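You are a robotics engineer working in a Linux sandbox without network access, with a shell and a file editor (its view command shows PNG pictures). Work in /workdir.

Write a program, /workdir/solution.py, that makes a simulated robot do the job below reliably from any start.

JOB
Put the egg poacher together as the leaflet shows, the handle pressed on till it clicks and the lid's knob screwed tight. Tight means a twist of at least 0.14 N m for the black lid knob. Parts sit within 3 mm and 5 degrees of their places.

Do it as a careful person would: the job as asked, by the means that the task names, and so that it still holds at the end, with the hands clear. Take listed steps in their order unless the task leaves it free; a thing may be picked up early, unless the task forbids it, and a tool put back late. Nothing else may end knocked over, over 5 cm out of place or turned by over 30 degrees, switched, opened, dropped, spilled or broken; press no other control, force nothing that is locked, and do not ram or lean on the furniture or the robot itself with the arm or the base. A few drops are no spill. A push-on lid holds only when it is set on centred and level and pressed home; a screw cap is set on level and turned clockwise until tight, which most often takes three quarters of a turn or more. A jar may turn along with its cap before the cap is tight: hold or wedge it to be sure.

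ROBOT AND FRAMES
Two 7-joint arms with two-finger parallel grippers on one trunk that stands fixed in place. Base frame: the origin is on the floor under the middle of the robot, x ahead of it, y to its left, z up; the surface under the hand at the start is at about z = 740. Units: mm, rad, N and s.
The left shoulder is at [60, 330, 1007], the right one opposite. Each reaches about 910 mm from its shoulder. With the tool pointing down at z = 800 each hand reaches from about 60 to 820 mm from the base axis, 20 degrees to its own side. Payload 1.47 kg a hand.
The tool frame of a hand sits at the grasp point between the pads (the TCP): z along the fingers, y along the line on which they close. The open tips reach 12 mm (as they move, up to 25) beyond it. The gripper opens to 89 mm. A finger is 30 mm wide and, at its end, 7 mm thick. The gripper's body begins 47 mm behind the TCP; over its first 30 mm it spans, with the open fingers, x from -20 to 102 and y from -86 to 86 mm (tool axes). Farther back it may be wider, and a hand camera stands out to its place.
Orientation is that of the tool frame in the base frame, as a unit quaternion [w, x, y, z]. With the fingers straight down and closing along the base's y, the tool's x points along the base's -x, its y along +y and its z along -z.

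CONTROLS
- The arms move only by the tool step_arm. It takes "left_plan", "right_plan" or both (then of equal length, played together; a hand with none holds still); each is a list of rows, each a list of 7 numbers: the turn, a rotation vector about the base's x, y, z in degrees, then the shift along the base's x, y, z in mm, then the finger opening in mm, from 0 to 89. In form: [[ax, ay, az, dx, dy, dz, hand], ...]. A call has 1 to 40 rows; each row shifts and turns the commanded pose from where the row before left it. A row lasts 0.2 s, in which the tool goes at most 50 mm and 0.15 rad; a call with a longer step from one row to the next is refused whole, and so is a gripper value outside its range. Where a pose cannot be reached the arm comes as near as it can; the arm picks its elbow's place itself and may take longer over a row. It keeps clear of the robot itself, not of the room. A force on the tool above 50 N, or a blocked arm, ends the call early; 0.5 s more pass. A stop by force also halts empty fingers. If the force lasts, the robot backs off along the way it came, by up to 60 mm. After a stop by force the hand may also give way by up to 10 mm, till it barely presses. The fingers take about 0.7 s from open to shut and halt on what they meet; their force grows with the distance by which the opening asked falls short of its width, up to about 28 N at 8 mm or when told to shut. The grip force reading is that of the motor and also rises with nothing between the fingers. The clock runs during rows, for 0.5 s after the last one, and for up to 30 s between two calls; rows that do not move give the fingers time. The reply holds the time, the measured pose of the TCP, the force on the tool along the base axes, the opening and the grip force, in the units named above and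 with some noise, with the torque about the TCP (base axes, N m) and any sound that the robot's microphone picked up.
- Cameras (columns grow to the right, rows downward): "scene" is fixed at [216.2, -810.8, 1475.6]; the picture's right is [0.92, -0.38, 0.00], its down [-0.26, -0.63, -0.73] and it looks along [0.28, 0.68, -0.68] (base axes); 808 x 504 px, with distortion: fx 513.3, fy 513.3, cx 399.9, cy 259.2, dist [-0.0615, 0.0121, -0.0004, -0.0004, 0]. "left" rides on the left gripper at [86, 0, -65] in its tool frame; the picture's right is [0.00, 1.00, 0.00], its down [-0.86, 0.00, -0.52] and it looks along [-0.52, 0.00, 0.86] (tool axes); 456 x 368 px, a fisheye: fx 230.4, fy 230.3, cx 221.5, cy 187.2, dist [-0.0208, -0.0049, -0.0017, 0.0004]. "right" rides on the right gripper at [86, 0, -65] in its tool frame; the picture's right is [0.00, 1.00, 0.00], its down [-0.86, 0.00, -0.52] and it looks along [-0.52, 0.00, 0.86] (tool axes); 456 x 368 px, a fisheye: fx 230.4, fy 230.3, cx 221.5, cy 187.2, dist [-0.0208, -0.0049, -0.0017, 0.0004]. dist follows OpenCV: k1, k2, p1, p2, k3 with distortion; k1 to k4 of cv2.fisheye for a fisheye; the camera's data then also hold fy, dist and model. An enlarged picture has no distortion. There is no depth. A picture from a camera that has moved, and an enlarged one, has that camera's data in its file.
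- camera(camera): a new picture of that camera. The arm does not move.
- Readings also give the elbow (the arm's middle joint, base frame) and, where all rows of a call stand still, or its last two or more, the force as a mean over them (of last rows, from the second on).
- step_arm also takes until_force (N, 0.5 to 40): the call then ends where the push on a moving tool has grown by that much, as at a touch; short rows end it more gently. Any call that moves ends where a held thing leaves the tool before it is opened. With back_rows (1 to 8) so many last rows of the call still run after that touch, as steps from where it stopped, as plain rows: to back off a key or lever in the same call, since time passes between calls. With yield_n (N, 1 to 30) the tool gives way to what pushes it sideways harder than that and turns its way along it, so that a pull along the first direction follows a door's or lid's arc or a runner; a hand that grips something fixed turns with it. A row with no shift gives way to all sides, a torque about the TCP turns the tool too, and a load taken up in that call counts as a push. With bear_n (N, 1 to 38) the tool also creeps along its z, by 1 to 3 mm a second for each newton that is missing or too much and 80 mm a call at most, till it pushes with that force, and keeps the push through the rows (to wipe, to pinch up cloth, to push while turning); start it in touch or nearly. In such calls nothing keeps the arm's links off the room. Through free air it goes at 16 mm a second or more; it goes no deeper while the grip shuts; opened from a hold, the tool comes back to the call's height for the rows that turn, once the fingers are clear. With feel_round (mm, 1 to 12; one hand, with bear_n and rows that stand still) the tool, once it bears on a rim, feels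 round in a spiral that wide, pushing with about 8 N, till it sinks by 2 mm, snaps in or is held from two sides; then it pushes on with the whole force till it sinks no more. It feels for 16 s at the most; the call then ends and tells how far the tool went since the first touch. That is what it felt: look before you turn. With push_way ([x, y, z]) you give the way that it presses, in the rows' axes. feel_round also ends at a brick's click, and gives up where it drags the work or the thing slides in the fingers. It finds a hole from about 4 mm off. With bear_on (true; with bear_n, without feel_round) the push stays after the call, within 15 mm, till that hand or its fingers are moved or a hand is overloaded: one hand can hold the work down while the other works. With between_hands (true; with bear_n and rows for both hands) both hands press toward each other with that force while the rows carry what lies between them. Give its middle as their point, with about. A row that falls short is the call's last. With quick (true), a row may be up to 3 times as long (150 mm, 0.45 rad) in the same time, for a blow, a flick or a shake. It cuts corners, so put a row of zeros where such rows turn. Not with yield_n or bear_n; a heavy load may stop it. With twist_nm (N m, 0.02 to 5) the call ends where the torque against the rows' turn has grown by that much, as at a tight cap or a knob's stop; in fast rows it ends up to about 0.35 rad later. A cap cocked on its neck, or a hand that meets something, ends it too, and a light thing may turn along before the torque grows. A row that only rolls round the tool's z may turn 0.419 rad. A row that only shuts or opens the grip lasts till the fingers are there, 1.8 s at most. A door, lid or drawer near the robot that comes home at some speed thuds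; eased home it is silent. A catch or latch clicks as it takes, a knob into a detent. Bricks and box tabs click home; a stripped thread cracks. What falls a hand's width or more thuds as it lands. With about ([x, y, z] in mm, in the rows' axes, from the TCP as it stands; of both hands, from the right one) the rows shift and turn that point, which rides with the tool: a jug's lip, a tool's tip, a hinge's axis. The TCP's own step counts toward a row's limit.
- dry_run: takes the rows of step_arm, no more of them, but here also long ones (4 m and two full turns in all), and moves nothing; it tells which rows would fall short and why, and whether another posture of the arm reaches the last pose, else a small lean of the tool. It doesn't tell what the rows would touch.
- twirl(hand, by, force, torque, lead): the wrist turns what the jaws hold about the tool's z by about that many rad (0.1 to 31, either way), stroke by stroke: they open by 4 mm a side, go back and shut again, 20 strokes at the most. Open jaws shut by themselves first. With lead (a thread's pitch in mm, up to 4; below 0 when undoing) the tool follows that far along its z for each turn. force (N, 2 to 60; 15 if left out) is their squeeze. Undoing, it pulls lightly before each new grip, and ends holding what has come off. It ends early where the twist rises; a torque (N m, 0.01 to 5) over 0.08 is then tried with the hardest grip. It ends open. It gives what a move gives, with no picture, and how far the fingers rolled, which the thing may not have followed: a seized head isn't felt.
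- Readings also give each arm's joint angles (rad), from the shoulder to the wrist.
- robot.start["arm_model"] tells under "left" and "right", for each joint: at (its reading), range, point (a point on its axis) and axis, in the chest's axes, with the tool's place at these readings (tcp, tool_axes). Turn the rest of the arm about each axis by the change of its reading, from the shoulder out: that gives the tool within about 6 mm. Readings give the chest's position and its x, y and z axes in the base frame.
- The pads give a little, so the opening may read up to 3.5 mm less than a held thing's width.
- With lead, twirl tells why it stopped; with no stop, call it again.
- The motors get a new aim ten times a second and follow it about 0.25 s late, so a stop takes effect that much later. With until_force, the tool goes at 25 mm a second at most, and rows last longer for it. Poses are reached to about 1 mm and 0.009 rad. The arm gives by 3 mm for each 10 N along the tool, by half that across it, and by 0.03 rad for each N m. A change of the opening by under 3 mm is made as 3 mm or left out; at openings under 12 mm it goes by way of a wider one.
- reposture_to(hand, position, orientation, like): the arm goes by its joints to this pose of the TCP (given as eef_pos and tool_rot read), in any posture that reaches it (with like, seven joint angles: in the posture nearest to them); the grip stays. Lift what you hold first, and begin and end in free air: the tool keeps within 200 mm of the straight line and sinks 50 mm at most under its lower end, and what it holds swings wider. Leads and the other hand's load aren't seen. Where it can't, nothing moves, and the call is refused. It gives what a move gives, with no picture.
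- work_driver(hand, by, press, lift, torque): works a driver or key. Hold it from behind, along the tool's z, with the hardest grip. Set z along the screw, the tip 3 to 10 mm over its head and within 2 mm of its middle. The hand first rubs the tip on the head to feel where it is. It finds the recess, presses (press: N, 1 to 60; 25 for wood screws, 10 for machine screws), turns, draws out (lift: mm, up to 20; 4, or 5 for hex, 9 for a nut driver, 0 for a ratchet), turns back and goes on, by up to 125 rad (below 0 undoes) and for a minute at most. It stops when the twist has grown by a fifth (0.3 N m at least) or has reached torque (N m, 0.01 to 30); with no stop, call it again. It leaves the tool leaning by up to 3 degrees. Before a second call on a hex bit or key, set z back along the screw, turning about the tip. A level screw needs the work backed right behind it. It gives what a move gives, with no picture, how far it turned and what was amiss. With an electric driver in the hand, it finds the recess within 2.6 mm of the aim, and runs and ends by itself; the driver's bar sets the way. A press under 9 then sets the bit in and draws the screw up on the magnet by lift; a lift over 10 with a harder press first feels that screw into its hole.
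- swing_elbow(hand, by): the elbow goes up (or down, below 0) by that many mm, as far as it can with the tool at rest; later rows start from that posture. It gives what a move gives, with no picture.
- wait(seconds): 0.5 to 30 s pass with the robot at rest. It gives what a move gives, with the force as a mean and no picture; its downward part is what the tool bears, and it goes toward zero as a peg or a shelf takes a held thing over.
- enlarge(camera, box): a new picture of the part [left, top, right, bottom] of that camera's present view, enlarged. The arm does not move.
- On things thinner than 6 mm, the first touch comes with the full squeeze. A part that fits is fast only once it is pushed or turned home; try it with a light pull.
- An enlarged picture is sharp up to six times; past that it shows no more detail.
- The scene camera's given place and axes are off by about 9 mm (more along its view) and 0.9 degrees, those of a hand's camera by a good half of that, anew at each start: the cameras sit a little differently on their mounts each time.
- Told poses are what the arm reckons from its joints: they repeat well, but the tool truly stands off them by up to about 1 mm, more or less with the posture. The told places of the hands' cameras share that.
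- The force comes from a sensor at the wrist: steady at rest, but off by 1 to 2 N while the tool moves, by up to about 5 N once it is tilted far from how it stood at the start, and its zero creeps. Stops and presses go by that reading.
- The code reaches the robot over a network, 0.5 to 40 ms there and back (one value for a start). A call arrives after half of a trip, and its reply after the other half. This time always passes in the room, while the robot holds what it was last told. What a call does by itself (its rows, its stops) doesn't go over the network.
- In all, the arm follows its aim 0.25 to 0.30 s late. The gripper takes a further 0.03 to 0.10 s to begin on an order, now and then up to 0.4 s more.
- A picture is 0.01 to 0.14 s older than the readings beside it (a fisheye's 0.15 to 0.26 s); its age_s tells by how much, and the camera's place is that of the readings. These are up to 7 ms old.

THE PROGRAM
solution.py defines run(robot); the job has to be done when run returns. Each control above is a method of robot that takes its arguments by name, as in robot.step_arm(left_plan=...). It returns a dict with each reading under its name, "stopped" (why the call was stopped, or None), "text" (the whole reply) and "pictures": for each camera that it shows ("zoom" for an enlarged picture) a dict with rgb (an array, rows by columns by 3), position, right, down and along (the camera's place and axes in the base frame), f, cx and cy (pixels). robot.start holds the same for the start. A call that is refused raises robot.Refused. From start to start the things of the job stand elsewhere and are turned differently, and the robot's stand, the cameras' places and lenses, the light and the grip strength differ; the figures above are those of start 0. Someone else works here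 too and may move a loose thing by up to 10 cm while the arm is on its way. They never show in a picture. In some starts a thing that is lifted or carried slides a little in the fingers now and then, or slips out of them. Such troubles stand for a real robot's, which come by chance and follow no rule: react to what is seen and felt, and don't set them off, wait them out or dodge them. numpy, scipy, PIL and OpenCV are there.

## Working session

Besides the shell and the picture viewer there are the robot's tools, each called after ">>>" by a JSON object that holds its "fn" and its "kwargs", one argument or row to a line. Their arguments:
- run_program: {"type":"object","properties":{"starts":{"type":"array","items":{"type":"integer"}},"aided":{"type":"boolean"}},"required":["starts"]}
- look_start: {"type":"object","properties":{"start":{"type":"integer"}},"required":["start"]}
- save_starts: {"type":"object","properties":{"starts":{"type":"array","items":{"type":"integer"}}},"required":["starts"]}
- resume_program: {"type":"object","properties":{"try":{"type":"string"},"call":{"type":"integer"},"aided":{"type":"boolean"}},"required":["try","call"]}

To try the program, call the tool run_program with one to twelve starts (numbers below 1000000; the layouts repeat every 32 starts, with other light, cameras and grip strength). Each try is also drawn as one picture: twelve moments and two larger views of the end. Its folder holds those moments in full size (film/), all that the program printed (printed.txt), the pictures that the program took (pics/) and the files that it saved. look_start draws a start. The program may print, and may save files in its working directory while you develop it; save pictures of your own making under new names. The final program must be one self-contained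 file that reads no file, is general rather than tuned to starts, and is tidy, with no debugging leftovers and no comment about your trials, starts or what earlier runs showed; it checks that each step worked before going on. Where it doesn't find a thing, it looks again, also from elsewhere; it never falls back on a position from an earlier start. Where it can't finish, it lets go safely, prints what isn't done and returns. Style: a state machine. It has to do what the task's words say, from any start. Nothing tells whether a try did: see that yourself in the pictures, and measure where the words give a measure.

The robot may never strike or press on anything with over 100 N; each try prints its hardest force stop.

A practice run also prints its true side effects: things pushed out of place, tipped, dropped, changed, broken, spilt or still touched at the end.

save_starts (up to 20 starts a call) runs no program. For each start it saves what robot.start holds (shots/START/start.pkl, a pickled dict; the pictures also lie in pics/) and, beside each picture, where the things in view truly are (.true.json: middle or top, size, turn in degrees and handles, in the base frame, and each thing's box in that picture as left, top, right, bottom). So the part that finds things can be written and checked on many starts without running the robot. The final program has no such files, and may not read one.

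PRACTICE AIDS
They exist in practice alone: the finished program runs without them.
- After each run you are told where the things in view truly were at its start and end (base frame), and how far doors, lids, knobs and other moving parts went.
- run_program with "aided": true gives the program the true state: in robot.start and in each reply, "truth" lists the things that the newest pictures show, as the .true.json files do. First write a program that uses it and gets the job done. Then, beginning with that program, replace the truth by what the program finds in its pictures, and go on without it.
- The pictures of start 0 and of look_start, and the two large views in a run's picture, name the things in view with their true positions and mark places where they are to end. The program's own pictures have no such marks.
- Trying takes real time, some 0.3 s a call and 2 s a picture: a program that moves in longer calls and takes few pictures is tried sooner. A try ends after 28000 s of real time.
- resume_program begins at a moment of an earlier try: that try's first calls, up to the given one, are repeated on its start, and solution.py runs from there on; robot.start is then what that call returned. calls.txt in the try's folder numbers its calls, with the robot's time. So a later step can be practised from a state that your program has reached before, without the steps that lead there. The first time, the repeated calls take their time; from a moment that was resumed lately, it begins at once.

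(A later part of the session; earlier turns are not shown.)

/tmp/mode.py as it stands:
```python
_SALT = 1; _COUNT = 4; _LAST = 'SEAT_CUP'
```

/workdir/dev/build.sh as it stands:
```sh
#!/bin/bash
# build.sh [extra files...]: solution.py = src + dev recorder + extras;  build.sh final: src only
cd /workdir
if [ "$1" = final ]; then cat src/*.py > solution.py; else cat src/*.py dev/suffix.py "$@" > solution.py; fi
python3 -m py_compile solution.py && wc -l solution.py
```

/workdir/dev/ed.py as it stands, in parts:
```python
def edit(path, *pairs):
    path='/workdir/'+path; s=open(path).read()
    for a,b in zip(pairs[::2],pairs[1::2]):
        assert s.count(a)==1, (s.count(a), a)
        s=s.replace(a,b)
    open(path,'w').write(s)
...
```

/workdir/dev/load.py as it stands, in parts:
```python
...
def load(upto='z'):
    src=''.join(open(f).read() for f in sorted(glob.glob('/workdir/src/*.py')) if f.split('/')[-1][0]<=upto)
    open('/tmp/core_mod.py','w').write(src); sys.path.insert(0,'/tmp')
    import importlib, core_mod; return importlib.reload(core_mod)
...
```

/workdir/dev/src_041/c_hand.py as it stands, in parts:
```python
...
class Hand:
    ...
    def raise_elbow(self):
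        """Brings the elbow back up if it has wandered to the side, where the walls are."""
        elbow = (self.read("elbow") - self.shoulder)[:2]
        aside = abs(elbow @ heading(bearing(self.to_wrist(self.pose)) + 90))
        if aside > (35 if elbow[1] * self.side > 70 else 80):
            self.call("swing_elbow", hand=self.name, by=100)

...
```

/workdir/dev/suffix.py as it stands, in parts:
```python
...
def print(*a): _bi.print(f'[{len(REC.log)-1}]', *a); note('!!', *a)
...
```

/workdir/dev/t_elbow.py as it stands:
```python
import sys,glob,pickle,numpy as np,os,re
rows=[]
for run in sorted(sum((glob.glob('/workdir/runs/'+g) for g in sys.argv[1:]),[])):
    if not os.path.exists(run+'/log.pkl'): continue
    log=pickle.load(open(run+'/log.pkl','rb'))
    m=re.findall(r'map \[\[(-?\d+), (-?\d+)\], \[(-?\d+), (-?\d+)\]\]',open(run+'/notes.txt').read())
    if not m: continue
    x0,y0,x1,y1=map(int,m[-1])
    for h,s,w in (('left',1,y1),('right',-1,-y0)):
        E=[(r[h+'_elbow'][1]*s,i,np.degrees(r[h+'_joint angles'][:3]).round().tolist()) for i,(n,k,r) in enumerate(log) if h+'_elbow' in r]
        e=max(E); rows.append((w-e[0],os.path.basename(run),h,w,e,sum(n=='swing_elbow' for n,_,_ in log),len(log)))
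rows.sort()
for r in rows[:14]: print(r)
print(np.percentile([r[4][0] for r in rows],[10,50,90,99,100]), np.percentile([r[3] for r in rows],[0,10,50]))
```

```bash
cd /workdir/dev; cat > /tmp/el.py <<'EOF'
import pickle,numpy as np,sys
for run in sys.argv[1:]:
    log=pickle.load(open(f'/workdir/runs/{run}/log.pkl','rb'))
    print(run)
    for i,(n,k,r) in enumerate(log[:9]):
        if 'left_elbow' in r: print(i,n,[ (a,len(b)) for a,b in k.items() if 'plan' in a],np.round(r['left_eef_pos']),np.round(r['left_elbow']),np.degrees(r['left_joint angles']).round(), np.round(r['right_elbow']))
EOF
python3 /tmp/el.py 042_start132 042_start139 042_start142 042_start140; python3 t_elbow.py '03*' '02*' '04*' | cut -c1-200
```

```text
042_start132
0 start [] [437. 264. 992.] [  70.  479. 1265.] [  77.  -35.  -55.  129.  -29.   75. -144.] [  90. -426. 1287.]
1 swing_elbow [] [437. 264. 992.] [  70.  479. 1265.] [  77.  -35.  -55.  129.  -29.   75. -144.] [  52. -367. 1302.]
2 step_arm [('right_plan', 12)] [437. 264. 992.] [  69.  479. 1265.] [  77.  -35.  -55.  129.  -29.   75. -144.] [  34. -364. 1302.]
3 step_arm [('right_plan', 12)] [437. 264. 992.] [  69.  479. 1265.] [  77.  -35.  -55.  129.  -29.   75. -144.] [  43. -349. 1304.]
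4 step_arm [('right_plan', 4)] [437. 264. 992.] [  69.  479. 1265.] [  77.  -35.  -55.  129.  -29.   75. -144.] [  43. -348. 1304.]
5 swing_elbow [] [437. 264. 992.] [  29.  372. 1300.] [  33.  -19.  -21.  131.   -7.   67. -164.] [  43. -348. 1304.]
6 step_arm [('left_plan', 12)] [ 532.  325. 1073.] [ 105.  332. 1301.] [ 22.  -1. -21. 101.  -0.  80. -96.] [  43. -348. 1304.]
7 step_arm [('left_plan', 4)] [ 540.  329. 1080.] [ 114.  330. 1300.] [ 21.   0. -21.  98.   0.  82. -91.] [  43. -348. 1304.]
042_start139
0 start [] [ 399.  234. 1051.] [  74.  505. 1247.] [  82.  -43.  -47.  125.  -30.   87. -135.] [  50. -341. 1304.]
1 step_arm [('right_plan', 12)] [ 399.  234. 1051.] [  74.  505. 1247.] [  82.  -43.  -47.  125.  -30.   87. -135.] [  20. -351. 1301.]
2 step_arm [('right_plan', 12)] [ 399.  234. 1051.] [  74.  505. 1247.] [  82.  -43.  -47.  125.  -30.   87. -135.] [  40. -337. 1304.]
3 step_arm [('right_plan', 4)] [ 399.  234. 1051.] [  74.  505. 1247.] [  82.  -43.  -47.  125.  -30.   87. -135.] [  46. -336. 1304.]
4 swing_elbow [] [ 399.  234. 1051.] [   2.  393. 1292.] [  37.  -26.  -17.  127.   -8.   78. -157.] [  46. -336. 1304.]
5 step_arm [('left_plan', 12)] [ 528.  323. 1077.] [ 102.  333. 1302.] [ 22.  -2. -21. 101.  -1.  81. -95.] [  46. -336. 1304.]
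6 step_arm [('left_plan', 4)] [ 540.  330. 1081.] [ 114.  329. 1300.] [ 21.   0. -22.  98.   0.  82. -90.] [  46. -336. 1304.]
8 step_arm [('left_plan', 12)] [ 608.  372. 1047.] [ 185.  314. 1277.] [ 18.  16. -27.  86.   7.  80. -19.] [  46. -336. 1304.]
042_start142
0 start [] [ 416.  336. 1054.] [  26.  501. 1248.] [  66.  -42.  -47.  124.  -30.   87. -152.] [  74. -350. 1304.]
1 step_arm [('right_plan', 12)] [ 416.  336. 1054.] [  26.  501. 1248.] [  66.  -42.  -47.  124.  -30.   87. -152.] [  47. -367. 1302.]
2 step_arm [('right_plan', 12)] [ 416.  336. 1054.] [  26.  501. 1248.] [  66.  -42.  -47.  124.  -30.   87. -152.] [  45. -359. 1303.]
3 step_arm [('right_plan', 4)] [ 416.  336. 1054.] [  26.  501. 1248.] [  66.  -42.  -47.  124.  -30.   87. -152.] [  43. -359. 1303.]
4 swing_elbow [] [ 416.  335. 1054.] [ -11.  364. 1294.] [  17.  -25.  -14.  126.   -6.   78. -175.] [  43. -359. 1303.]
5 step_arm [('left_plan', 12)] [ 530.  331. 1078.] [ 104.  331. 1301.] [  9.  -2.  -9. 100.  -0.  81. -97.] [  43. -359. 1303.]
6 step_arm [('left_plan', 4)] [ 540.  330. 1080.] [ 114.  330. 1300.] [  9.   0.  -9.  98.   0.  82. -91.] [  43. -359. 1303.]
8 step_arm [('left_plan', 12)] [ 608.  371. 1046.] [ 185.  326. 1277.] [  8.  15. -14.  86.   3.  80. -16.] [  43. -359. 1303.]
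042_start140
0 start [] [ 549.  358. 1024.] [ 140.  478. 1253.] [ 100.  -34.  -84.  103.  -34.   82. -158.] [  82. -317. 1304.]
1 step_arm [('right_plan', 12)] [ 549.  358. 1024.] [ 140.  478. 1253.] [ 100.  -34.  -84.  103.  -34.   82. -158.] [  47. -336. 1304.]
2 step_arm [('right_plan', 12)] [ 549.  358. 1024.] [ 140.  478. 1253.] [ 100.  -34.  -84.  103.  -34.   82. -158.] [  45. -334. 1304.]
3 step_arm [('right_plan', 4)] [ 549.  358. 1024.] [ 140.  478. 1253.] [ 100.  -34.  -84.  103.  -34.   82. -158.] [  45. -333. 1304.]
4 swing_elbow [] [ 549.  358. 1024.] [ 124.  396. 1290.] [ 100.  -14.  -96.  105.  -14.   74. -172.] [  45. -333. 1304.]
5 step_arm [('left_plan', 4)] [ 539.  360. 1024.] [ 113.  391. 1294.] [  91.  -12.  -88.  107.  -13.   74. -150.] [  45. -333. 1304.]
6 step_arm [('left_plan', 4)] [ 526.  362. 1026.] [  99.  379. 1298.] [  75.  -10.  -74.  110.  -10.   73. -122.] [  45. -333. 1304.]
7 step_arm [('left_plan', 4)] [ 513.  364. 1027.] [  87.  386. 1298.] [ 65. -12. -64. 112. -11.  73. -90.] [  45. -333. 1304.]
8 step_arm [('left_plan', 4)] [ 500.  366. 1028.] [  72.  391. 1298.] [ 57. -14. -56. 115. -12.  73. -59.] [  45. -333. 1304.]
(59.0, '040_start9', 'left', 568, (509.0, 656, [83.0, -42.0, -60.0]), 17, 708)
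(84.89999999999998, '041_start9', 'left', 568, (483.1, 590, [83.0, -36.0, -55.0]), 18, 673)
(87.89999999999998, '030_start105', 'left', 570, (482.1, 426, [72.0, -34.0, -61.0]), 9, 512)
(88.10000000000002, '035_start14', 'right', 580, (491.9, 209, [74.0, -37.0, -62.0]), 6, 221)
(96.10000000000002, '040_start14', 'right', 580, (483.9, 489, [72.0, -35.0, -61.0]), 17, 531)
(101.89999999999998, '037_start7', 'left', 570, (468.1, 118, [69.0, -31.0, -60.0]), 15, 474)
(102.80000000000001, '034_start9', 'left', 568, (465.2, 27, [68.0, -31.0, -60.0]), 5, 145)
(102.89999999999998, '039_start9', 'left', 568, (465.1, 17, [68.0, -31.0, -59.0]), 5, 303)
(105.10000000000002, '032_start9', 'left', 568, (462.9, 32, [67.0, -30.0, -59.0]), 14, 391)
(105.89999999999998, '035_start9', 'left', 568, (462.1, 24, [67.0, -30.0, -59.0]), 8, 325)
(105.89999999999998, '036_start9', 'left', 570, (464.1, 42, [67.0, -31.0, -59.0]), 17, 513)
(105.89999999999998, '037_start9', 'left', 568, (462.1, 24, [67.0, -30.0, -59.0]), 15, 445)
(105.89999999999998, '038_start9', 'left', 568, (462.1, 29, [67.0, -30.0, -59.0]), 9, 221)
(108.10000000000002, '036_start8', 'left', 622, (513.9, 275, [79.0, -42.0, -63.0]), 8, 542)
[380.5   447.5   484.1   523.635 537.   ] [568.  570.  651.5]
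```

```bash
cd /workdir/dev; cat > /tmp/el.py <<'EOF'
import pickle,numpy as np,sys
run,a,b,h=sys.argv[1],int(sys.argv[2]),int(sys.argv[3]),sys.argv[4]
log=pickle.load(open(f'/workdir/runs/{run}/log.pkl','rb'))
for i,(n,k,r) in list(enumerate(log))[a:b]:
    if 'left_elbow' in r: print(i,n,[ (a,len(b)) for a,b in k.items() if 'plan' in a],np.round(r[h+'_eef_pos']),np.round(r[h+'_elbow']),np.degrees(r[h+'_joint angles']).round())
EOF
python3 /tmp/el.py 041_start9 575 600 left; python3 - <<'EOF'
import pickle,numpy as np
log=pickle.load(open('/workdir/runs/041_start9/log.pkl','rb'))
print(log[0][2]['arm_model']['left'])
EOF
```

```text
575 step_arm [('left_plan', 16)] [763.  86. 778.] [ 313.  224. 1123.] [ 25.  57. -11.  69.  27.  39. -39.]
576 step_arm [('left_plan', 1)] [763.  86. 778.] [ 313.  224. 1123.] [ 25.  57. -11.  69.  27.  39. -39.]
577 step_arm [('left_plan', 7)] [763.  86. 840.] [ 301.  229. 1150.] [ 25.  51. -12.  68.  25.  45. -37.]
579 step_arm [('left_plan', 12)] [453.   7. 866.] [  93.  224. 1283.] [ 94.  14. -52. 128.  -7.  32.  61.]
580 step_arm [('left_plan', 4)] [426.  -1. 841.] [  86.  213. 1279.] [ 97.  16. -51. 131.  -8.  30.  70.]
582 step_arm [('left_plan', 3)] [426.   0. 841.] [  86.  214. 1280.] [ 97.  16. -51. 131.  -9.  30.  70.]
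583 step_arm [('left_plan', 29)] [426.  -0. 778.] [  93.  166. 1253.] [ 91.  26. -44. 132.   1.  21.  67.]
584 step_arm [('left_plan', 1)] [426.  -0. 778.] [  93.  165. 1253.] [ 91.  26. -44. 132.   1.  21.  67.]
585 step_arm [('left_plan', 1)] [426.  -0. 778.] [  93.  165. 1253.] [ 91.  26. -44. 132.   1.  21.  67.]
586 step_arm [('left_plan', 4)] [426.   0. 817.] [  85.  193. 1270.] [ 96.  20. -50. 132.  -4.  26.  69.]
587 step_arm [('left_plan', 6)] [364.   0. 843.] [  89.  272. 1297.] [104.   4. -53. 140. -18.  29.  66.]
589 step_arm [('left_plan', 4)] [388.  85. 886.] [ 110.  388. 1295.] [ 96. -18. -56. 144. -34.  42.  65.]
590 step_arm [('left_plan', 4)] [421. 199. 944.] [  84.  483. 1261.] [ 83. -36. -55. 140. -37.  61.  54.]
591 swing_elbow [] [421. 199. 944.] [  32.  388. 1298.] [ 45. -21. -23. 142. -14.  52.  35.]
592 step_arm [('left_plan', 9)] [ 470.  369. 1031.] [  43.  383. 1299.] [ 37. -17. -38. 120. -11.  74.  10.]
593 step_arm [('right_plan', 13)] [ 469.  369. 1030.] [  43.  383. 1299.] [ 37. -17. -38. 120. -11.  74.  10.]
595 step_arm [('right_plan', 1)] [ 469.  369. 1030.] [  43.  383. 1299.] [ 37. -17. -37. 120. -11.  74.  10.]
596 step_arm [('right_plan', 12)] [ 469.  369. 1030.] [  43.  383. 1299.] [ 37. -17. -37. 120. -11.  74.  10.]
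598 step_arm [('right_plan', 3)] [ 469.  369. 1030.] [  43.  383. 1299.] [ 37. -17. -37. 120. -11.  74.  10.]
599 step_arm [('right_plan', 16)] [ 469.  369. 1030.] [  43.  383. 1299.] [ 37. -17. -37. 120. -11.  74.  10.]
{'at': [1.38858, -0.40335, -1.06046, 2.13454, -0.3735, 1.23325, -2.65133], 'range': [[-3.05433, 3.05433], [-2.02458, 2.05949], [-3.05433, 3.05433], [-0.05236, 3.15905], [-3.05433, 3.05433], [-1.65806, 3.10669], [-3.05433, 3.05433]], 'point': [[60.0, 330.0, 0.0], [60.0, 330.0, 0.0], [39.2, 443.1, 269.5], [88.5, 428.2, 279.6], [407.8, 289.0, 234.9], [407.8, 289.0, 234.9], [475.0, 253.1, 138.0]], 'axis': [[0.0, 0.0, -1.0], [0.9834, 0.1812, 0.0], [0.0711, -0.386, -0.9198], [0.3349, 0.8778, -0.3425], [-0.8321, 0.4461, 0.3295], [0.4731, 0.881, 0.0022], [-0.0027, -0.0011, 1.0]], 'slides': [False, False, False, False, False, False, False], 'tcp': [475.4, 253.3, -11.8], 'tool_axes': [[-1.0, 0.0025, -0.0027], [0.0025, 1.0, 0.0011], [0.0027, 0.0011, -1.0]]}
```

```bash
cd /workdir/dev; cat > tmp_e.py <<'EOF'
from ed import *
edit('src/c_hand.py',
'''        if aside > (35 if elbow[1] * self.side > 70 else 80):
''','''        outward = elbow[1] * self.side > (20 if self.elbow_may_swing else 70)
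        if aside > (35 if outward else 80):
''')
EOF
python3 tmp_e.py; cat x_drop.py x_late.py x_hdrop.py x_hlate.py; python3 slips.py '0*' | cut -c1-220 | tail -50
```

```text
# development only: lets parts fall on the way, to practise the recovery
_DROPS = {'rack': 0, 'cup': 2, 'lid': 1, 'knob': 2}; _SALT = 2; _RNG = None
_carry = Handling.carry
def _c(self, hand, goal, height):
    global _RNG
    if _RNG is None: _RNG = np.random.default_rng(int(REC.start['pictures']['scene']['rgb'].sum()) + _SALT)
    kind = hand.load.kind
    if _DROPS.get(kind.name) and _sys._getframe(1).f_code.co_name != 'set_down':
        _DROPS[kind.name] -= 1
        for other in self.motion.hands:
            if other is not hand: self.motion.park(other)
        if kind.name in ('cup', 'knob'):
            for _ in range(300):
                spot = hand.join([_RNG.uniform(430, 700), _RNG.uniform(150, 420) * hand.side, TABLE_Z + _RNG.uniform(110, 150), 0, 0, 0, _RNG.uniform(-120, 120)])
                tipped = spot @ pose_of(turn=(0, _RNG.uniform(45, 85), 0))
                trial = Part(kind, upright(*spot[:2, 3], TABLE_Z))
                if hand.strain(spot) < 1 and hand.strain(tipped) < 2 and self.motion.room(hand, tipped) > 40 and self.scene.from_walls(apply(tipped, [(0, 0, -400)]))[0] > 60 and trial.gap(self.scene.others(hand.load) + self.scene.assembly()) > 40: break
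            self.motion.travel(hand, spot); hand.move(tipped)
            REC.step_arm(**{hand.name + '_plan': [[0, 0, 0, 0, 0, 0, 89.]]}); hand.asked_opening = 89
            hand.follow([hand.pose @ pose_of((0, 0, -30))]); hand.move(shifted(spot, z=20))
        else:
            end = hand.within_reach(shifted(goal, z=max(height, 80 - goal[2, 3] + TABLE_Z)) @ inverse(hand.held))
            start = shifted(hand.pose, z=max(0, end[2, 3] - hand.pose[2, 3]))
            way = end[:3, 3] - start[:3, 3]; far = np.linalg.norm(way)
            hand.move(start)
            k = int(_RNG.uniform(0.2, 0.8) * far / 30); row = [0, 0, 0, *map(float, way / far * 30)]
            REC.step_arm(**{hand.name + '_plan': [row + [float(hand.asked_opening)]] * k + [row + [89.]] * 2}); hand.asked_opening = 89; hand.play([[0] * 6])
        raise Trouble(f'TEST DROP {kind.name} {_DROPS[kind.name]}')
    return _carry(self, hand, goal, height)
Handling.carry = _c

# development only: lets parts fall just above their seats, to practise the recovery
_SALT = 1; _RNG = None; _DROPS = None; _SETS = [{'handle': 1}, {'rack': 1, 'cup': 2, 'lid': 1, 'knob': 1}]
def _maybe(hand, goal):
    global _RNG, _DROPS
    if _RNG is None:
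        _RNG = np.random.default_rng(int(REC.start['pictures']['scene']['rgb'].sum()) + _SALT); _DROPS = dict(_SETS[_MODE])
    kind = hand.load.kind
    if _DROPS.get(kind.name) and goal[2, 3] > TABLE_Z + 10:
        _DROPS[kind.name] -= 1
        h = _RNG.uniform(15, 35)
        hand.move(shifted(goal @ inverse(hand.held), z=h)); hand.grip(min(89, kind.width + 14)); hand.play([[0] * 6] * 3)
        raise Trouble(f'TEST DROP {kind.name} from {h:.0f}')
_ll, _so = Handling.lower_load, Handling.slip_over
def _a(self, hand, goal): _maybe(hand, goal); return _ll(self, hand, goal)
def _b(self, hand, goal, *a): _maybe(hand, goal); return _so(self, hand, goal, *a)
Handling.lower_load, Handling.slip_over = _a, _b

# development only: lets parts fall on their way, to see how they land
_RNG = None
_carry = Handling.carry
def _c(self, hand, goal, height):
    global _RNG
    if _RNG is None: _RNG = np.random.default_rng(int(REC.start['pictures']['scene']['rgb'].sum()) + _SALT)
    kind = hand.load.kind
    if _LEFT.get(kind.name) and not kind.tipping and _RNG.uniform() < (0.7 if kind.name == 'cup' else 1) and 'stand_up' not in [f.name for f in _tb.extract_stack()]:
        _LEFT[kind.name] -= 1
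        for other in self.motion.hands:
            if other is not hand: self.motion.park(other)
        rec = []
        hand.move = lambda *goals, **k: rec.extend(hand.path(goals, 35))
        try: _carry(self, hand, goal, height)
        finally: del hand.move
        k = int(_RNG.integers(3, max(4, min(globals().get("_FAR", 9), len(rec) - 1))))
        poses = [hand.pose, *rec[:k + 2]]; wide = float(min(89, kind.width + 34))
        rows = [[*map(float, turn_between(a, b)), *map(float, b[:3, 3] - a[:3, 3]), float(hand.asked_opening) if i < k else wide] for i, (a, b) in enumerate(zip(poses, poses[1:]))]
        hand.call('step_arm', **{hand.name + '_plan': rows}); hand.asked_opening = wide; hand.play([[0] * 6])
        raise Trouble(f'TEST {kind.name} {_LEFT[kind.name]}')
    return _carry(self, hand, goal, height)
Handling.carry = _c
MOST_REPEATS = 2

# development only: lets the handle fall near the lug
_hl = Handling.carry; _HL = [None, 1]
def _c2(self, hand, goal, height):
    if _HL[0] is None: _HL[0] = np.random.default_rng(int(REC.start['pictures']['scene']['rgb'].sum()) + _SALT + 77)
    _hl(self, hand, goal, height)
    if hand.load.kind is HANDLE and _HL[1] and goal[2, 3] > TABLE_Z + 10 and _HL[0].uniform() < 0.5:
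        _HL[1] -= 1
        hand.grip(40); hand.play([[0] * 6] * 3)
        raise Trouble('TEST late handle')
Handling.carry = _c2
025_start7 608 left t 1049.8 since grip 12.4 grip at [569.  27. 837.] w 25.5 now [402.  88. 807.] op 19.5 row 18 / 29 [ 0.  0.  0.  0.  0. -1.] None
     -> glass poacher lid [401.  88. 766.] tilt 0 off [-1. -0.]
027_start10 115 right t 219.2 since grip 1.3 grip at [ 527. -427.  772.] w 16.0 now [ 527. -427.  829.] op 10.5 row 5 / 7 [ 0.  0.  0.  0.  0. 12.] None
     -> cup rack [ 527. -426.  756.] tilt 0 off [-0.  1.]
029_start100 71 right t 126.6 since grip 1.6 grip at [ 495. -533.  769.] w 26.0 now [ 494. -533.  831.] op 20.0 row 7 / 7 [0. 0. 0. 0. 0. 0.] None
     -> clip-on pan handle [ 435. -506.  749.] tilt 0 off [-60.  27.]
029_start100 111 right t 196.6 since grip 1.6 grip at [ 500. -529.  768.] w 26.0 now [ 499. -530.  830.] op 20.5 row 6 / 7 [0. 0. 0. 0. 0. 0.] None
     -> clip-on pan handle [ 441. -508.  749.] tilt 0 off [-58.  22.]
029_start100 254 left t 447.0 since grip 3.6 grip at [636. 494. 778.] w 71.9 now [635. 377. 865.] op 65.1 row 5 / 12 [ -0.  -0.  -4.  -0. -33.  -0.] None
     -> black poaching cup [556. 407. 753.] tilt 166 off [-79.  30.]
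029_start96 72 right t 126.7 since grip 1.5 grip at [ 576. -546.  768.] w 26.1 now [ 576. -546.  831.] op 20.0 row 6 / 7 [0. 0. 0. 0. 0. 0.] None
     -> clip-on pan handle [ 520. -515.  749.] tilt 0 off [-56.  31.]
030_start104 251 left t 422.8 since grip 1.5 grip at [534. 214. 796.] w 25.6 now [534. 215. 853.] op 20.4 row 5 / 7 [ 0.  0.  0.  0.  0. 12.] None
     -> glass poacher lid [536. 215. 766.] tilt 0 off [2. 0.]
030_start105 69 right t 123.7 since grip 1.4 grip at [ 493. -497.  769.] w 25.9 now [ 492. -498.  824.] op 19.6 row 5 / 7 [ 0.  0. -0.  0.  0. 12.] None
     -> clip-on pan handle [ 559. -513.  749.] tilt 0 off [ 66. -15.]
030_start105 326 left t 558.1 since grip 1.5 grip at [598. 182. 799.] w 25.5 now [598. 182. 861.] op 19.6 row 6 / 7 [0. 0. 0. 0. 0. 0.] None
     -> glass poacher lid [597. 182. 766.] tilt 0 off [-1. -0.]
030_start105 392 right t 663.9 since grip 3.9 grip at [ 738. -441.  777.] w 37.4 now [ 721. -375.  908.] op 31.4 row 6 / 12 [-0. -0.  4. -8. 32. -0.] thud
     -> black lid knob [ 740. -440.  754.] tilt 0 off [ 19. -65.]
030_start108 239 left t 420.6 since grip 2.0 grip at [870. 411. 776.] w 71.9 now [870. 411. 837.] op 65.2 row 7 / 7 [0. 0. 0. 0. 0. 0.] None
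     -> black poaching cup [865. 435. 761.] tilt 0 off [-5. 24.]
032_start14 109 right t 190.5 since grip 1.7 grip at [ 677. -344.  768.] w 26.1 now [ 677. -344.  831.] op 20.0 row 7 / 7 [0. 0. 0. 0. 0. 0.] None
     -> clip-on pan handle [ 697. -401.  749.] tilt 0 off [ 20. -57.]
032_start2 114 right t 213.0 since grip 1.5 grip at [ 511. -347.  771.] w 16.1 now [ 511. -346.  833.] op 8.7 row 6 / 7 [0. 0. 0. 0. 0. 0.] None
     -> cup rack [ 511. -344.  756.] tilt 0 off [0. 2.]
032_start5 72 right t 127.5 since grip 3.8 grip at [ 449. -483.  769.] w 25.9 now [ 535. -335.  841.] op 19.9 row 7 / 12 [ 0. -0.  0. 17. 29.  2.] None
     -> clip-on pan handle [ 530. -435.  749.] tilt 0 off [  -5. -100.]
035_start15 96 left t 169.5 since grip 3.4 grip at [374. 456. 777.] w 72.0 now [398. 388. 865.] op 64.8 row 4 / 17 [  0.   0.  -8.   8. -24.  -0.] None
     -> black poaching cup [403. 435. 761.] tilt 0 off [ 6. 47.]
036_start10 442 left t 811.3 since grip 4.2 grip at [ 356. -181.  769.] w 27.5 now [ 387. -123.  857.] op 20.1 row 8 / 12 [-0.  0.  7.  5.  9. -0.] None
     -> clip-on pan handle [ 376. -154.  749.] tilt 0 off [-11. -31.]
036_start11 237 left t 430.6 since grip 5.2 grip at [425. -17. 908.] w 26.4 now [437. 115. 935.] op 20.1 row 12 / 12 [ -7.   4.   0.   1.  15. -12.] thud
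     -> clip-on pan handle [441.  67. 749.] tilt 180 off [  4. -48.]
036_start11 407 right t 737.5 since grip 4.4 grip at [798. -54. 775.] w 27.1 now [789. -52. 880.] op 18.5 row 3 / 12 [  0.   1.   1. -32.  12.  -2.] None
     -> clip-on pan handle [788. -76. 749.] tilt 0 off [ -1. -24.]
036_start11 451 right t 812.8 since grip 8.0 grip at [796. -83. 772.] w 27.1 now [785. -63. 877.] op 18.5 row 3 / 12 [  0.   1.   1. -30.  13.  -1.] None
     -> clip-on pan handle [ 798. -100.  754.] tilt 90 off [ 13. -37.]
036_start13 407 right t 723.4 since grip 3.4 grip at [ 804. -115.  773.] w 27.4 now [ 799. -118.  887.] op 18.5 row 3 / 12 [ 0. -0. -0. -2. -1. 24.] None
     -> clip-on pan handle [ 796. -129.  749.] tilt 180 off [ -3. -11.]
036_start13 449 right t 792.3 since grip 6.9 grip at [ 802. -139.  772.] w 27.4 now [ 788. -124.  875.] op 18.5 row 3 / 12 [  1.   1.  -1. -31.  10.  -1.] None
     -> clip-on pan handle [ 819. -135.  754.] tilt 90 off [ 31. -11.]
037_start14 68 right t 120.8 since grip 1.3 grip at [ 574. -140.  771.] w 15.9 now [ 573. -140.  826.] op 8.7 row 5 / 7 [ 0.  0.  0.  0.  0. 12.] None
     -> cup rack [ 572. -141.  756.] tilt 0 off [-1. -1.]
038_start5 97 right t 169.4 since grip 3.7 grip at [324. 276. 779.] w 72.0 now [349. 240. 912.] op 66.5 row 5 / 12 [ -0.  -0.  -5.  20. -28.  -0.] thud
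     -> black poaching cup [296. 267. 761.] tilt 0 off [-53.  27.]
042_start133 69 right t 126.5 since grip 1.2 grip at [ 449. -485.  769.] w 26.0 now [ 449. -485.  819.] op 20.3 row 5 / 7 [-0.  0.  0.  0.  0. 12.] None
     -> clip-on pan handle [ 489. -539.  749.] tilt 0 off [ 40. -54.]
042_start134 245 left t 435.6 since grip 1.5 grip at [493. 221. 797.] w 26.0 now [493. 221. 859.] op 19.6 row 7 / 7 [0. 0. 0. 0. 0. 0.] None
     -> glass poacher lid [494. 222. 766.] tilt 0 off [1. 1.]
```

```bash
cd /workdir; echo "_SALT=8; _LEFT={'knob':2,'rack':1,'lid':1}; _FAR=30" > /tmp/mode.py; echo "MOST_REPEATS = 3" > /tmp/rep.py; dev/build.sh /tmp/mode.py dev/x_hdrop.py /tmp/rep.py
```

```text
2259 solution.py
```

>>> {"fn": "run_program", "kwargs": {
  "starts": [161,163,166,170,173,176],
  "aided": true
}}

```text
start 161: the program ran to its end; ended at 1311 s after 754 calls; force stops 0; side effects: none; picture: runs/043_start161/film.png
truly, at the start (base frame, mm): steel poaching pan middle [596.0, -47.0, 772.0], turned -48.0 degrees; cup rack middle [533.0, -331.0, 756.0], turned 7.0 degrees; black poaching cup middle [714.0, 49.0, 761.0], turned -51.0 degrees; black poaching cup middle [738.0, 339.0, 761.0], turned 71.0 degrees; black poaching cup middle [641.0, 493.0, 761.0], turned -64.0 degrees; black poaching cup middle [474.0, 473.0, 761.0], turned 11.0 degrees; glass poacher lid middle [519.0, 232.0, 766.0], turned -104.0 degrees; black lid knob middle [720.0, -258.0, 754.0], turned -152.0 degrees; clip-on pan handle middle [645.0, -497.0, 749.0], turned -170.0 degrees
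truly, at the end (base frame, mm): steel poaching pan middle [595.0, -47.0, 772.0], turned -47.0 degrees; cup rack middle [580.0, -29.0, 797.0], turned 43.0 degrees; black poaching cup middle [582.0, 24.0, 781.0], turned 88.0 degrees; black poaching cup middle [634.0, -32.0, 781.0], turned -2.0 degrees; black poaching cup middle [526.0, -29.0, 781.0], turned 178.0 degrees; black poaching cup middle [577.0, -85.0, 781.0], turned -92.0 degrees; glass poacher lid middle [580.0, -31.0, 823.0], turned 96.0 degrees; black lid knob middle [580.0, -31.0, 853.0], turned -69.0 degrees; clip-on pan handle middle [714.0, -176.0, 799.0], turned -47.0 degrees
[124] SEAT_RACK: TEST rack 0
[320] SEAT_LID: TEST lid 0
[451] SET_KNOB: TEST knob 1
[560] SET_KNOB: TEST knob 0
[599] SET_KNOB: the knob is not where it was expected
[754] The egg poacher is put together.
[754] end; cpu 117

start 163: the program ran to its end; ended at 1540 s after 835 calls; force stops 0; side effects: none; picture: runs/043_start163/film.png
truly, at the start (base frame, mm): steel poaching pan middle [580.0, -62.0, 772.0], turned -50.0 degrees; cup rack middle [448.0, -264.0, 756.0], turned -100.0 degrees; black poaching cup middle [653.0, 136.0, 761.0], turned -16.0 degrees; black poaching cup middle [635.0, 299.0, 761.0], turned -118.0 degrees; black poaching cup middle [698.0, 419.0, 761.0], turned -49.0 degrees; black poaching cup middle [512.0, 476.0, 761.0], turned -112.0 degrees; glass poacher lid middle [446.0, 274.0, 766.0], turned -4.0 degrees; black lid knob middle [745.0, -267.0, 754.0], turned 35.0 degrees; clip-on pan handle middle [524.0, -469.0, 749.0], turned -159.0 degrees
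truly, at the end (base frame, mm): steel poaching pan middle [580.0, -62.0, 772.0], turned -49.0 degrees; cup rack middle [565.0, -44.0, 797.0], turned -49.0 degrees; black poaching cup middle [620.0, -48.0, 781.0], turned -5.0 degrees; black poaching cup middle [569.0, 9.0, 781.0], turned 86.0 degrees; black poaching cup middle [560.0, -98.0, 781.0], turned -94.0 degrees; black poaching cup middle [511.0, -41.0, 781.0], turned 176.0 degrees; glass poacher lid middle [564.0, -44.0, 823.0], turned -36.0 degrees; black lid knob middle [254.0, 105.0, 756.0], turned -60.0 degrees; clip-on pan handle middle [695.0, -194.0, 799.0], turned -49.0 degrees
[73] MAKE_ROOM: stopped in row 7 (right hand): the held thing left the tool; the commanded pose is now the measured one
[162] SEAT_RACK: TEST rack 0
[397] SEAT_LID: TEST lid 0
[441] SEAT_LID: stopped in row 4 (right hand): the held thing left the tool; the commanded pose is now the measured one
[499] SET_KNOB: the knob is not where it was expected
[512] STAND_UP: the knob has tumbled out of reach
[550] SET_KNOB: the knob is not where it was expected
[564] STAND_UP: the knob is not where it was expected
[578] STAND_UP: the knob is not where it was expected
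[593] STAND_UP: the knob is not where it was expected
[689] SET_KNOB: the knob is not where it was expected
[787] SET_KNOB: TEST knob 1
[831] SET_KNOB: the knob is not where it was expected
[835] Not done: the knob is not on; the knob is not tight
[835] end; cpu 211

start 166: the program ran to its end; ended at 1504 s after 813 calls; force stops 0; side effects: none; picture: runs/043_start166/film.png
truly, at the start (base frame, mm): steel poaching pan middle [596.0, -47.0, 772.0], turned -48.0 degrees; cup rack middle [437.0, -198.0, 756.0], turned -57.0 degrees; black poaching cup middle [700.0, 179.0, 761.0], turned -85.0 degrees; black poaching cup middle [672.0, 295.0, 761.0], turned 112.0 degrees; black poaching cup middle [801.0, 394.0, 761.0], turned -15.0 degrees; black poaching cup middle [623.0, 407.0, 761.0], turned 36.0 degrees; glass poacher lid middle [494.0, 221.0, 766.0], turned -97.0 degrees; black lid knob middle [700.0, -253.0, 754.0], turned 48.0 degrees; clip-on pan handle middle [450.0, -418.0, 749.0], turned 179.0 degrees
truly, at the end (base frame, mm): steel poaching pan middle [595.0, -46.0, 772.0], turned -47.0 degrees; cup rack middle [579.0, -29.0, 797.0], turned -47.0 degrees; black poaching cup middle [525.0, -28.0, 781.0], turned 177.0 degrees; black poaching cup middle [581.0, 25.0, 781.0], turned 88.0 degrees; black poaching cup middle [578.0, -83.0, 781.0], turned -92.0 degrees; black poaching cup middle [634.0, -32.0, 781.0], turned -2.0 degrees; glass poacher lid middle [580.0, -29.0, 823.0], turned -114.0 degrees; black lid knob middle [429.0, -103.0, 757.0], turned -155.0 degrees; clip-on pan handle middle [715.0, -173.0, 799.0], turned -47.0 degrees
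[137] SEAT_RACK: TEST rack 0
[189] STAND_UP: stopped in row 10 (left hand): the held thing left the tool; the commanded pose is now the measured one
[416] SEAT_LID: TEST lid 0
[464] SET_KNOB: TEST knob 1
[494] SET_KNOB: the knob is not where it was expected
[551] SET_KNOB: the knob is not where it was expected
[655] SET_KNOB: TEST knob 0
[686] SET_KNOB: the knob is not where it was expected
[809] SET_KNOB: the knob is not where it was expected
[813] Not done: the knob is not on; the knob is not tight
[813] end; cpu 202

start 170: the program ran to its end; ended at 1421 s after 843 calls; force stops 0; side effects: none; picture: runs/043_start170/film.png
truly, at the start (base frame, mm): steel poaching pan middle [553.0, -157.0, 772.0], turned -157.0 degrees; cup rack middle [527.0, -426.0, 756.0], turned -2.0 degrees; black poaching cup middle [782.0, -128.0, 761.0], turned -98.0 degrees; black poaching cup middle [781.0, 173.0, 761.0], turned 157.0 degrees; black poaching cup middle [747.0, 363.0, 761.0], turned 31.0 degrees; black poaching cup middle [450.0, 366.0, 761.0], turned -5.0 degrees; glass poacher lid middle [559.0, 139.0, 766.0], turned -63.0 degrees; black lid knob middle [689.0, -384.0, 754.0], turned 48.0 degrees; clip-on pan handle middle [544.0, -620.0, 749.0], turned -10.0 degrees
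truly, at the end (base frame, mm): steel poaching pan middle [555.0, -156.0, 772.0], turned -157.0 degrees; cup rack middle [577.0, -147.0, 797.0], turned -67.0 degrees; black poaching cup middle [626.0, -166.0, 781.0], turned -22.0 degrees; black poaching cup middle [557.0, -196.0, 781.0], turned -112.0 degrees; black poaching cup middle [527.0, -126.0, 781.0], turned 158.0 degrees; black poaching cup middle [597.0, -96.0, 781.0], turned 68.0 degrees; glass poacher lid middle [577.0, -146.0, 823.0], turned -72.0 degrees; black lid knob middle [577.0, -146.0, 853.0], turned 156.0 degrees; clip-on pan handle middle [394.0, -225.0, 799.0], turned -157.0 degrees
[118] SEAT_RACK: the rack is not where it was expected
[131] STAND_UP: the rack is not where it was expected
[177] SEAT_RACK: TEST rack 0
[293] SEAT_RACK: stopped in row 6 (right hand): the held thing left the tool; the commanded pose is now the measured one
[520] SEAT_LID: TEST lid 0
[594] SET_KNOB: TEST knob 1
[657] SET_KNOB: TEST knob 0
[685] SET_KNOB: the knob is not where it was expected
[843] The egg poacher is put together.
[843] end; cpu 130

start 173: the program ran to its end; ended at 1485 s after 813 calls; force stops 0; side effects: none; picture: runs/043_start173/film.png
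truly, at the start (base frame, mm): steel poaching pan middle [655.0, -1.0, 772.0], turned -51.0 degrees; cup rack middle [527.0, -182.0, 756.0], turned -82.0 degrees; black poaching cup middle [763.0, 219.0, 761.0], turned 168.0 degrees; black poaching cup middle [757.0, 338.0, 761.0], turned -2.0 degrees; black poaching cup middle [692.0, 512.0, 761.0], turned -40.0 degrees; black poaching cup middle [588.0, 558.0, 761.0], turned 91.0 degrees; glass poacher lid middle [578.0, 283.0, 766.0], turned -77.0 degrees; black lid knob middle [657.0, -462.0, 754.0], turned -177.0 degrees; clip-on pan handle middle [841.0, -278.0, 749.0], turned -146.0 degrees
truly, at the end (base frame, mm): steel poaching pan middle [656.0, -1.0, 772.0], turned -50.0 degrees; cup rack middle [641.0, 17.0, 797.0], turned -50.0 degrees; black poaching cup middle [635.0, -37.0, 781.0], turned -93.0 degrees; black poaching cup middle [693.0, 13.0, 781.0], turned -5.0 degrees; black poaching cup middle [588.0, 22.0, 781.0], turned 176.0 degrees; black poaching cup middle [645.0, 71.0, 781.0], turned 84.0 degrees; glass poacher lid middle [642.0, 17.0, 823.0], turned 151.0 degrees; black lid knob middle [491.0, -71.0, 756.0], turned -51.0 degrees; clip-on pan handle middle [769.0, -135.0, 799.0], turned -50.0 degrees
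[134] SEAT_RACK: TEST rack 0
[373] SEAT_LID: TEST lid 0
[497] SET_KNOB: TEST knob 1
[531] SET_KNOB: the knob is not where it was expected
[595] SET_KNOB: the knob is not where it was expected
[693] SET_KNOB: TEST knob 0
[725] SET_KNOB: the knob is not where it was expected
[809] SET_KNOB: the knob is not where it was expected
[813] Not done: the knob is not on; the knob is not tight
[813] end; cpu 181

start 176: the program ran to its end; ended at 1483 s after 819 calls; force stops 0; side effects: none; picture: runs/043_start176/film.png
truly, at the start (base frame, mm): steel poaching pan middle [638.0, -102.0, 772.0], turned -45.0 degrees; cup rack middle [528.0, -292.0, 756.0], turned -72.0 degrees; black poaching cup middle [750.0, 15.0, 761.0], turned -38.0 degrees; black poaching cup middle [788.0, 208.0, 761.0], turned -89.0 degrees; black poaching cup middle [661.0, 394.0, 761.0], turned -5.0 degrees; black poaching cup middle [495.0, 383.0, 761.0], turned 27.0 degrees; glass poacher lid middle [593.0, 201.0, 766.0], turned -90.0 degrees; black lid knob middle [748.0, -541.0, 754.0], turned -157.0 degrees; clip-on pan handle middle [599.0, -465.0, 749.0], turned -15.0 degrees
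truly, at the end (base frame, mm): steel poaching pan middle [638.0, -102.0, 772.0], turned -44.0 degrees; cup rack middle [621.0, -86.0, 797.0], turned -134.0 degrees; black poaching cup middle [622.0, -141.0, 781.0], turned -88.0 degrees; black poaching cup middle [676.0, -86.0, 781.0], turned 0.0 degrees; black poaching cup middle [568.0, -86.0, 781.0], turned -180.0 degrees; black poaching cup middle [622.0, -32.0, 781.0], turned 89.0 degrees; glass poacher lid middle [622.0, -85.0, 823.0], turned -113.0 degrees; black lid knob middle [622.0, -85.0, 853.0], turned -83.0 degrees; clip-on pan handle middle [763.0, -225.0, 799.0], turned -45.0 degrees
[121] SEAT_RACK: TEST rack 0
[390] SEAT_LID: TEST lid 0
[460] SET_KNOB: TEST knob 1
[490] SET_KNOB: the knob is not where it was expected
[581] SET_KNOB: the knob is not where it was expected
[656] SET_KNOB: TEST knob 0
[685] SET_KNOB: the knob is not where it was expected
[819] The egg poacher is put together.
[819] end; cpu 145
```

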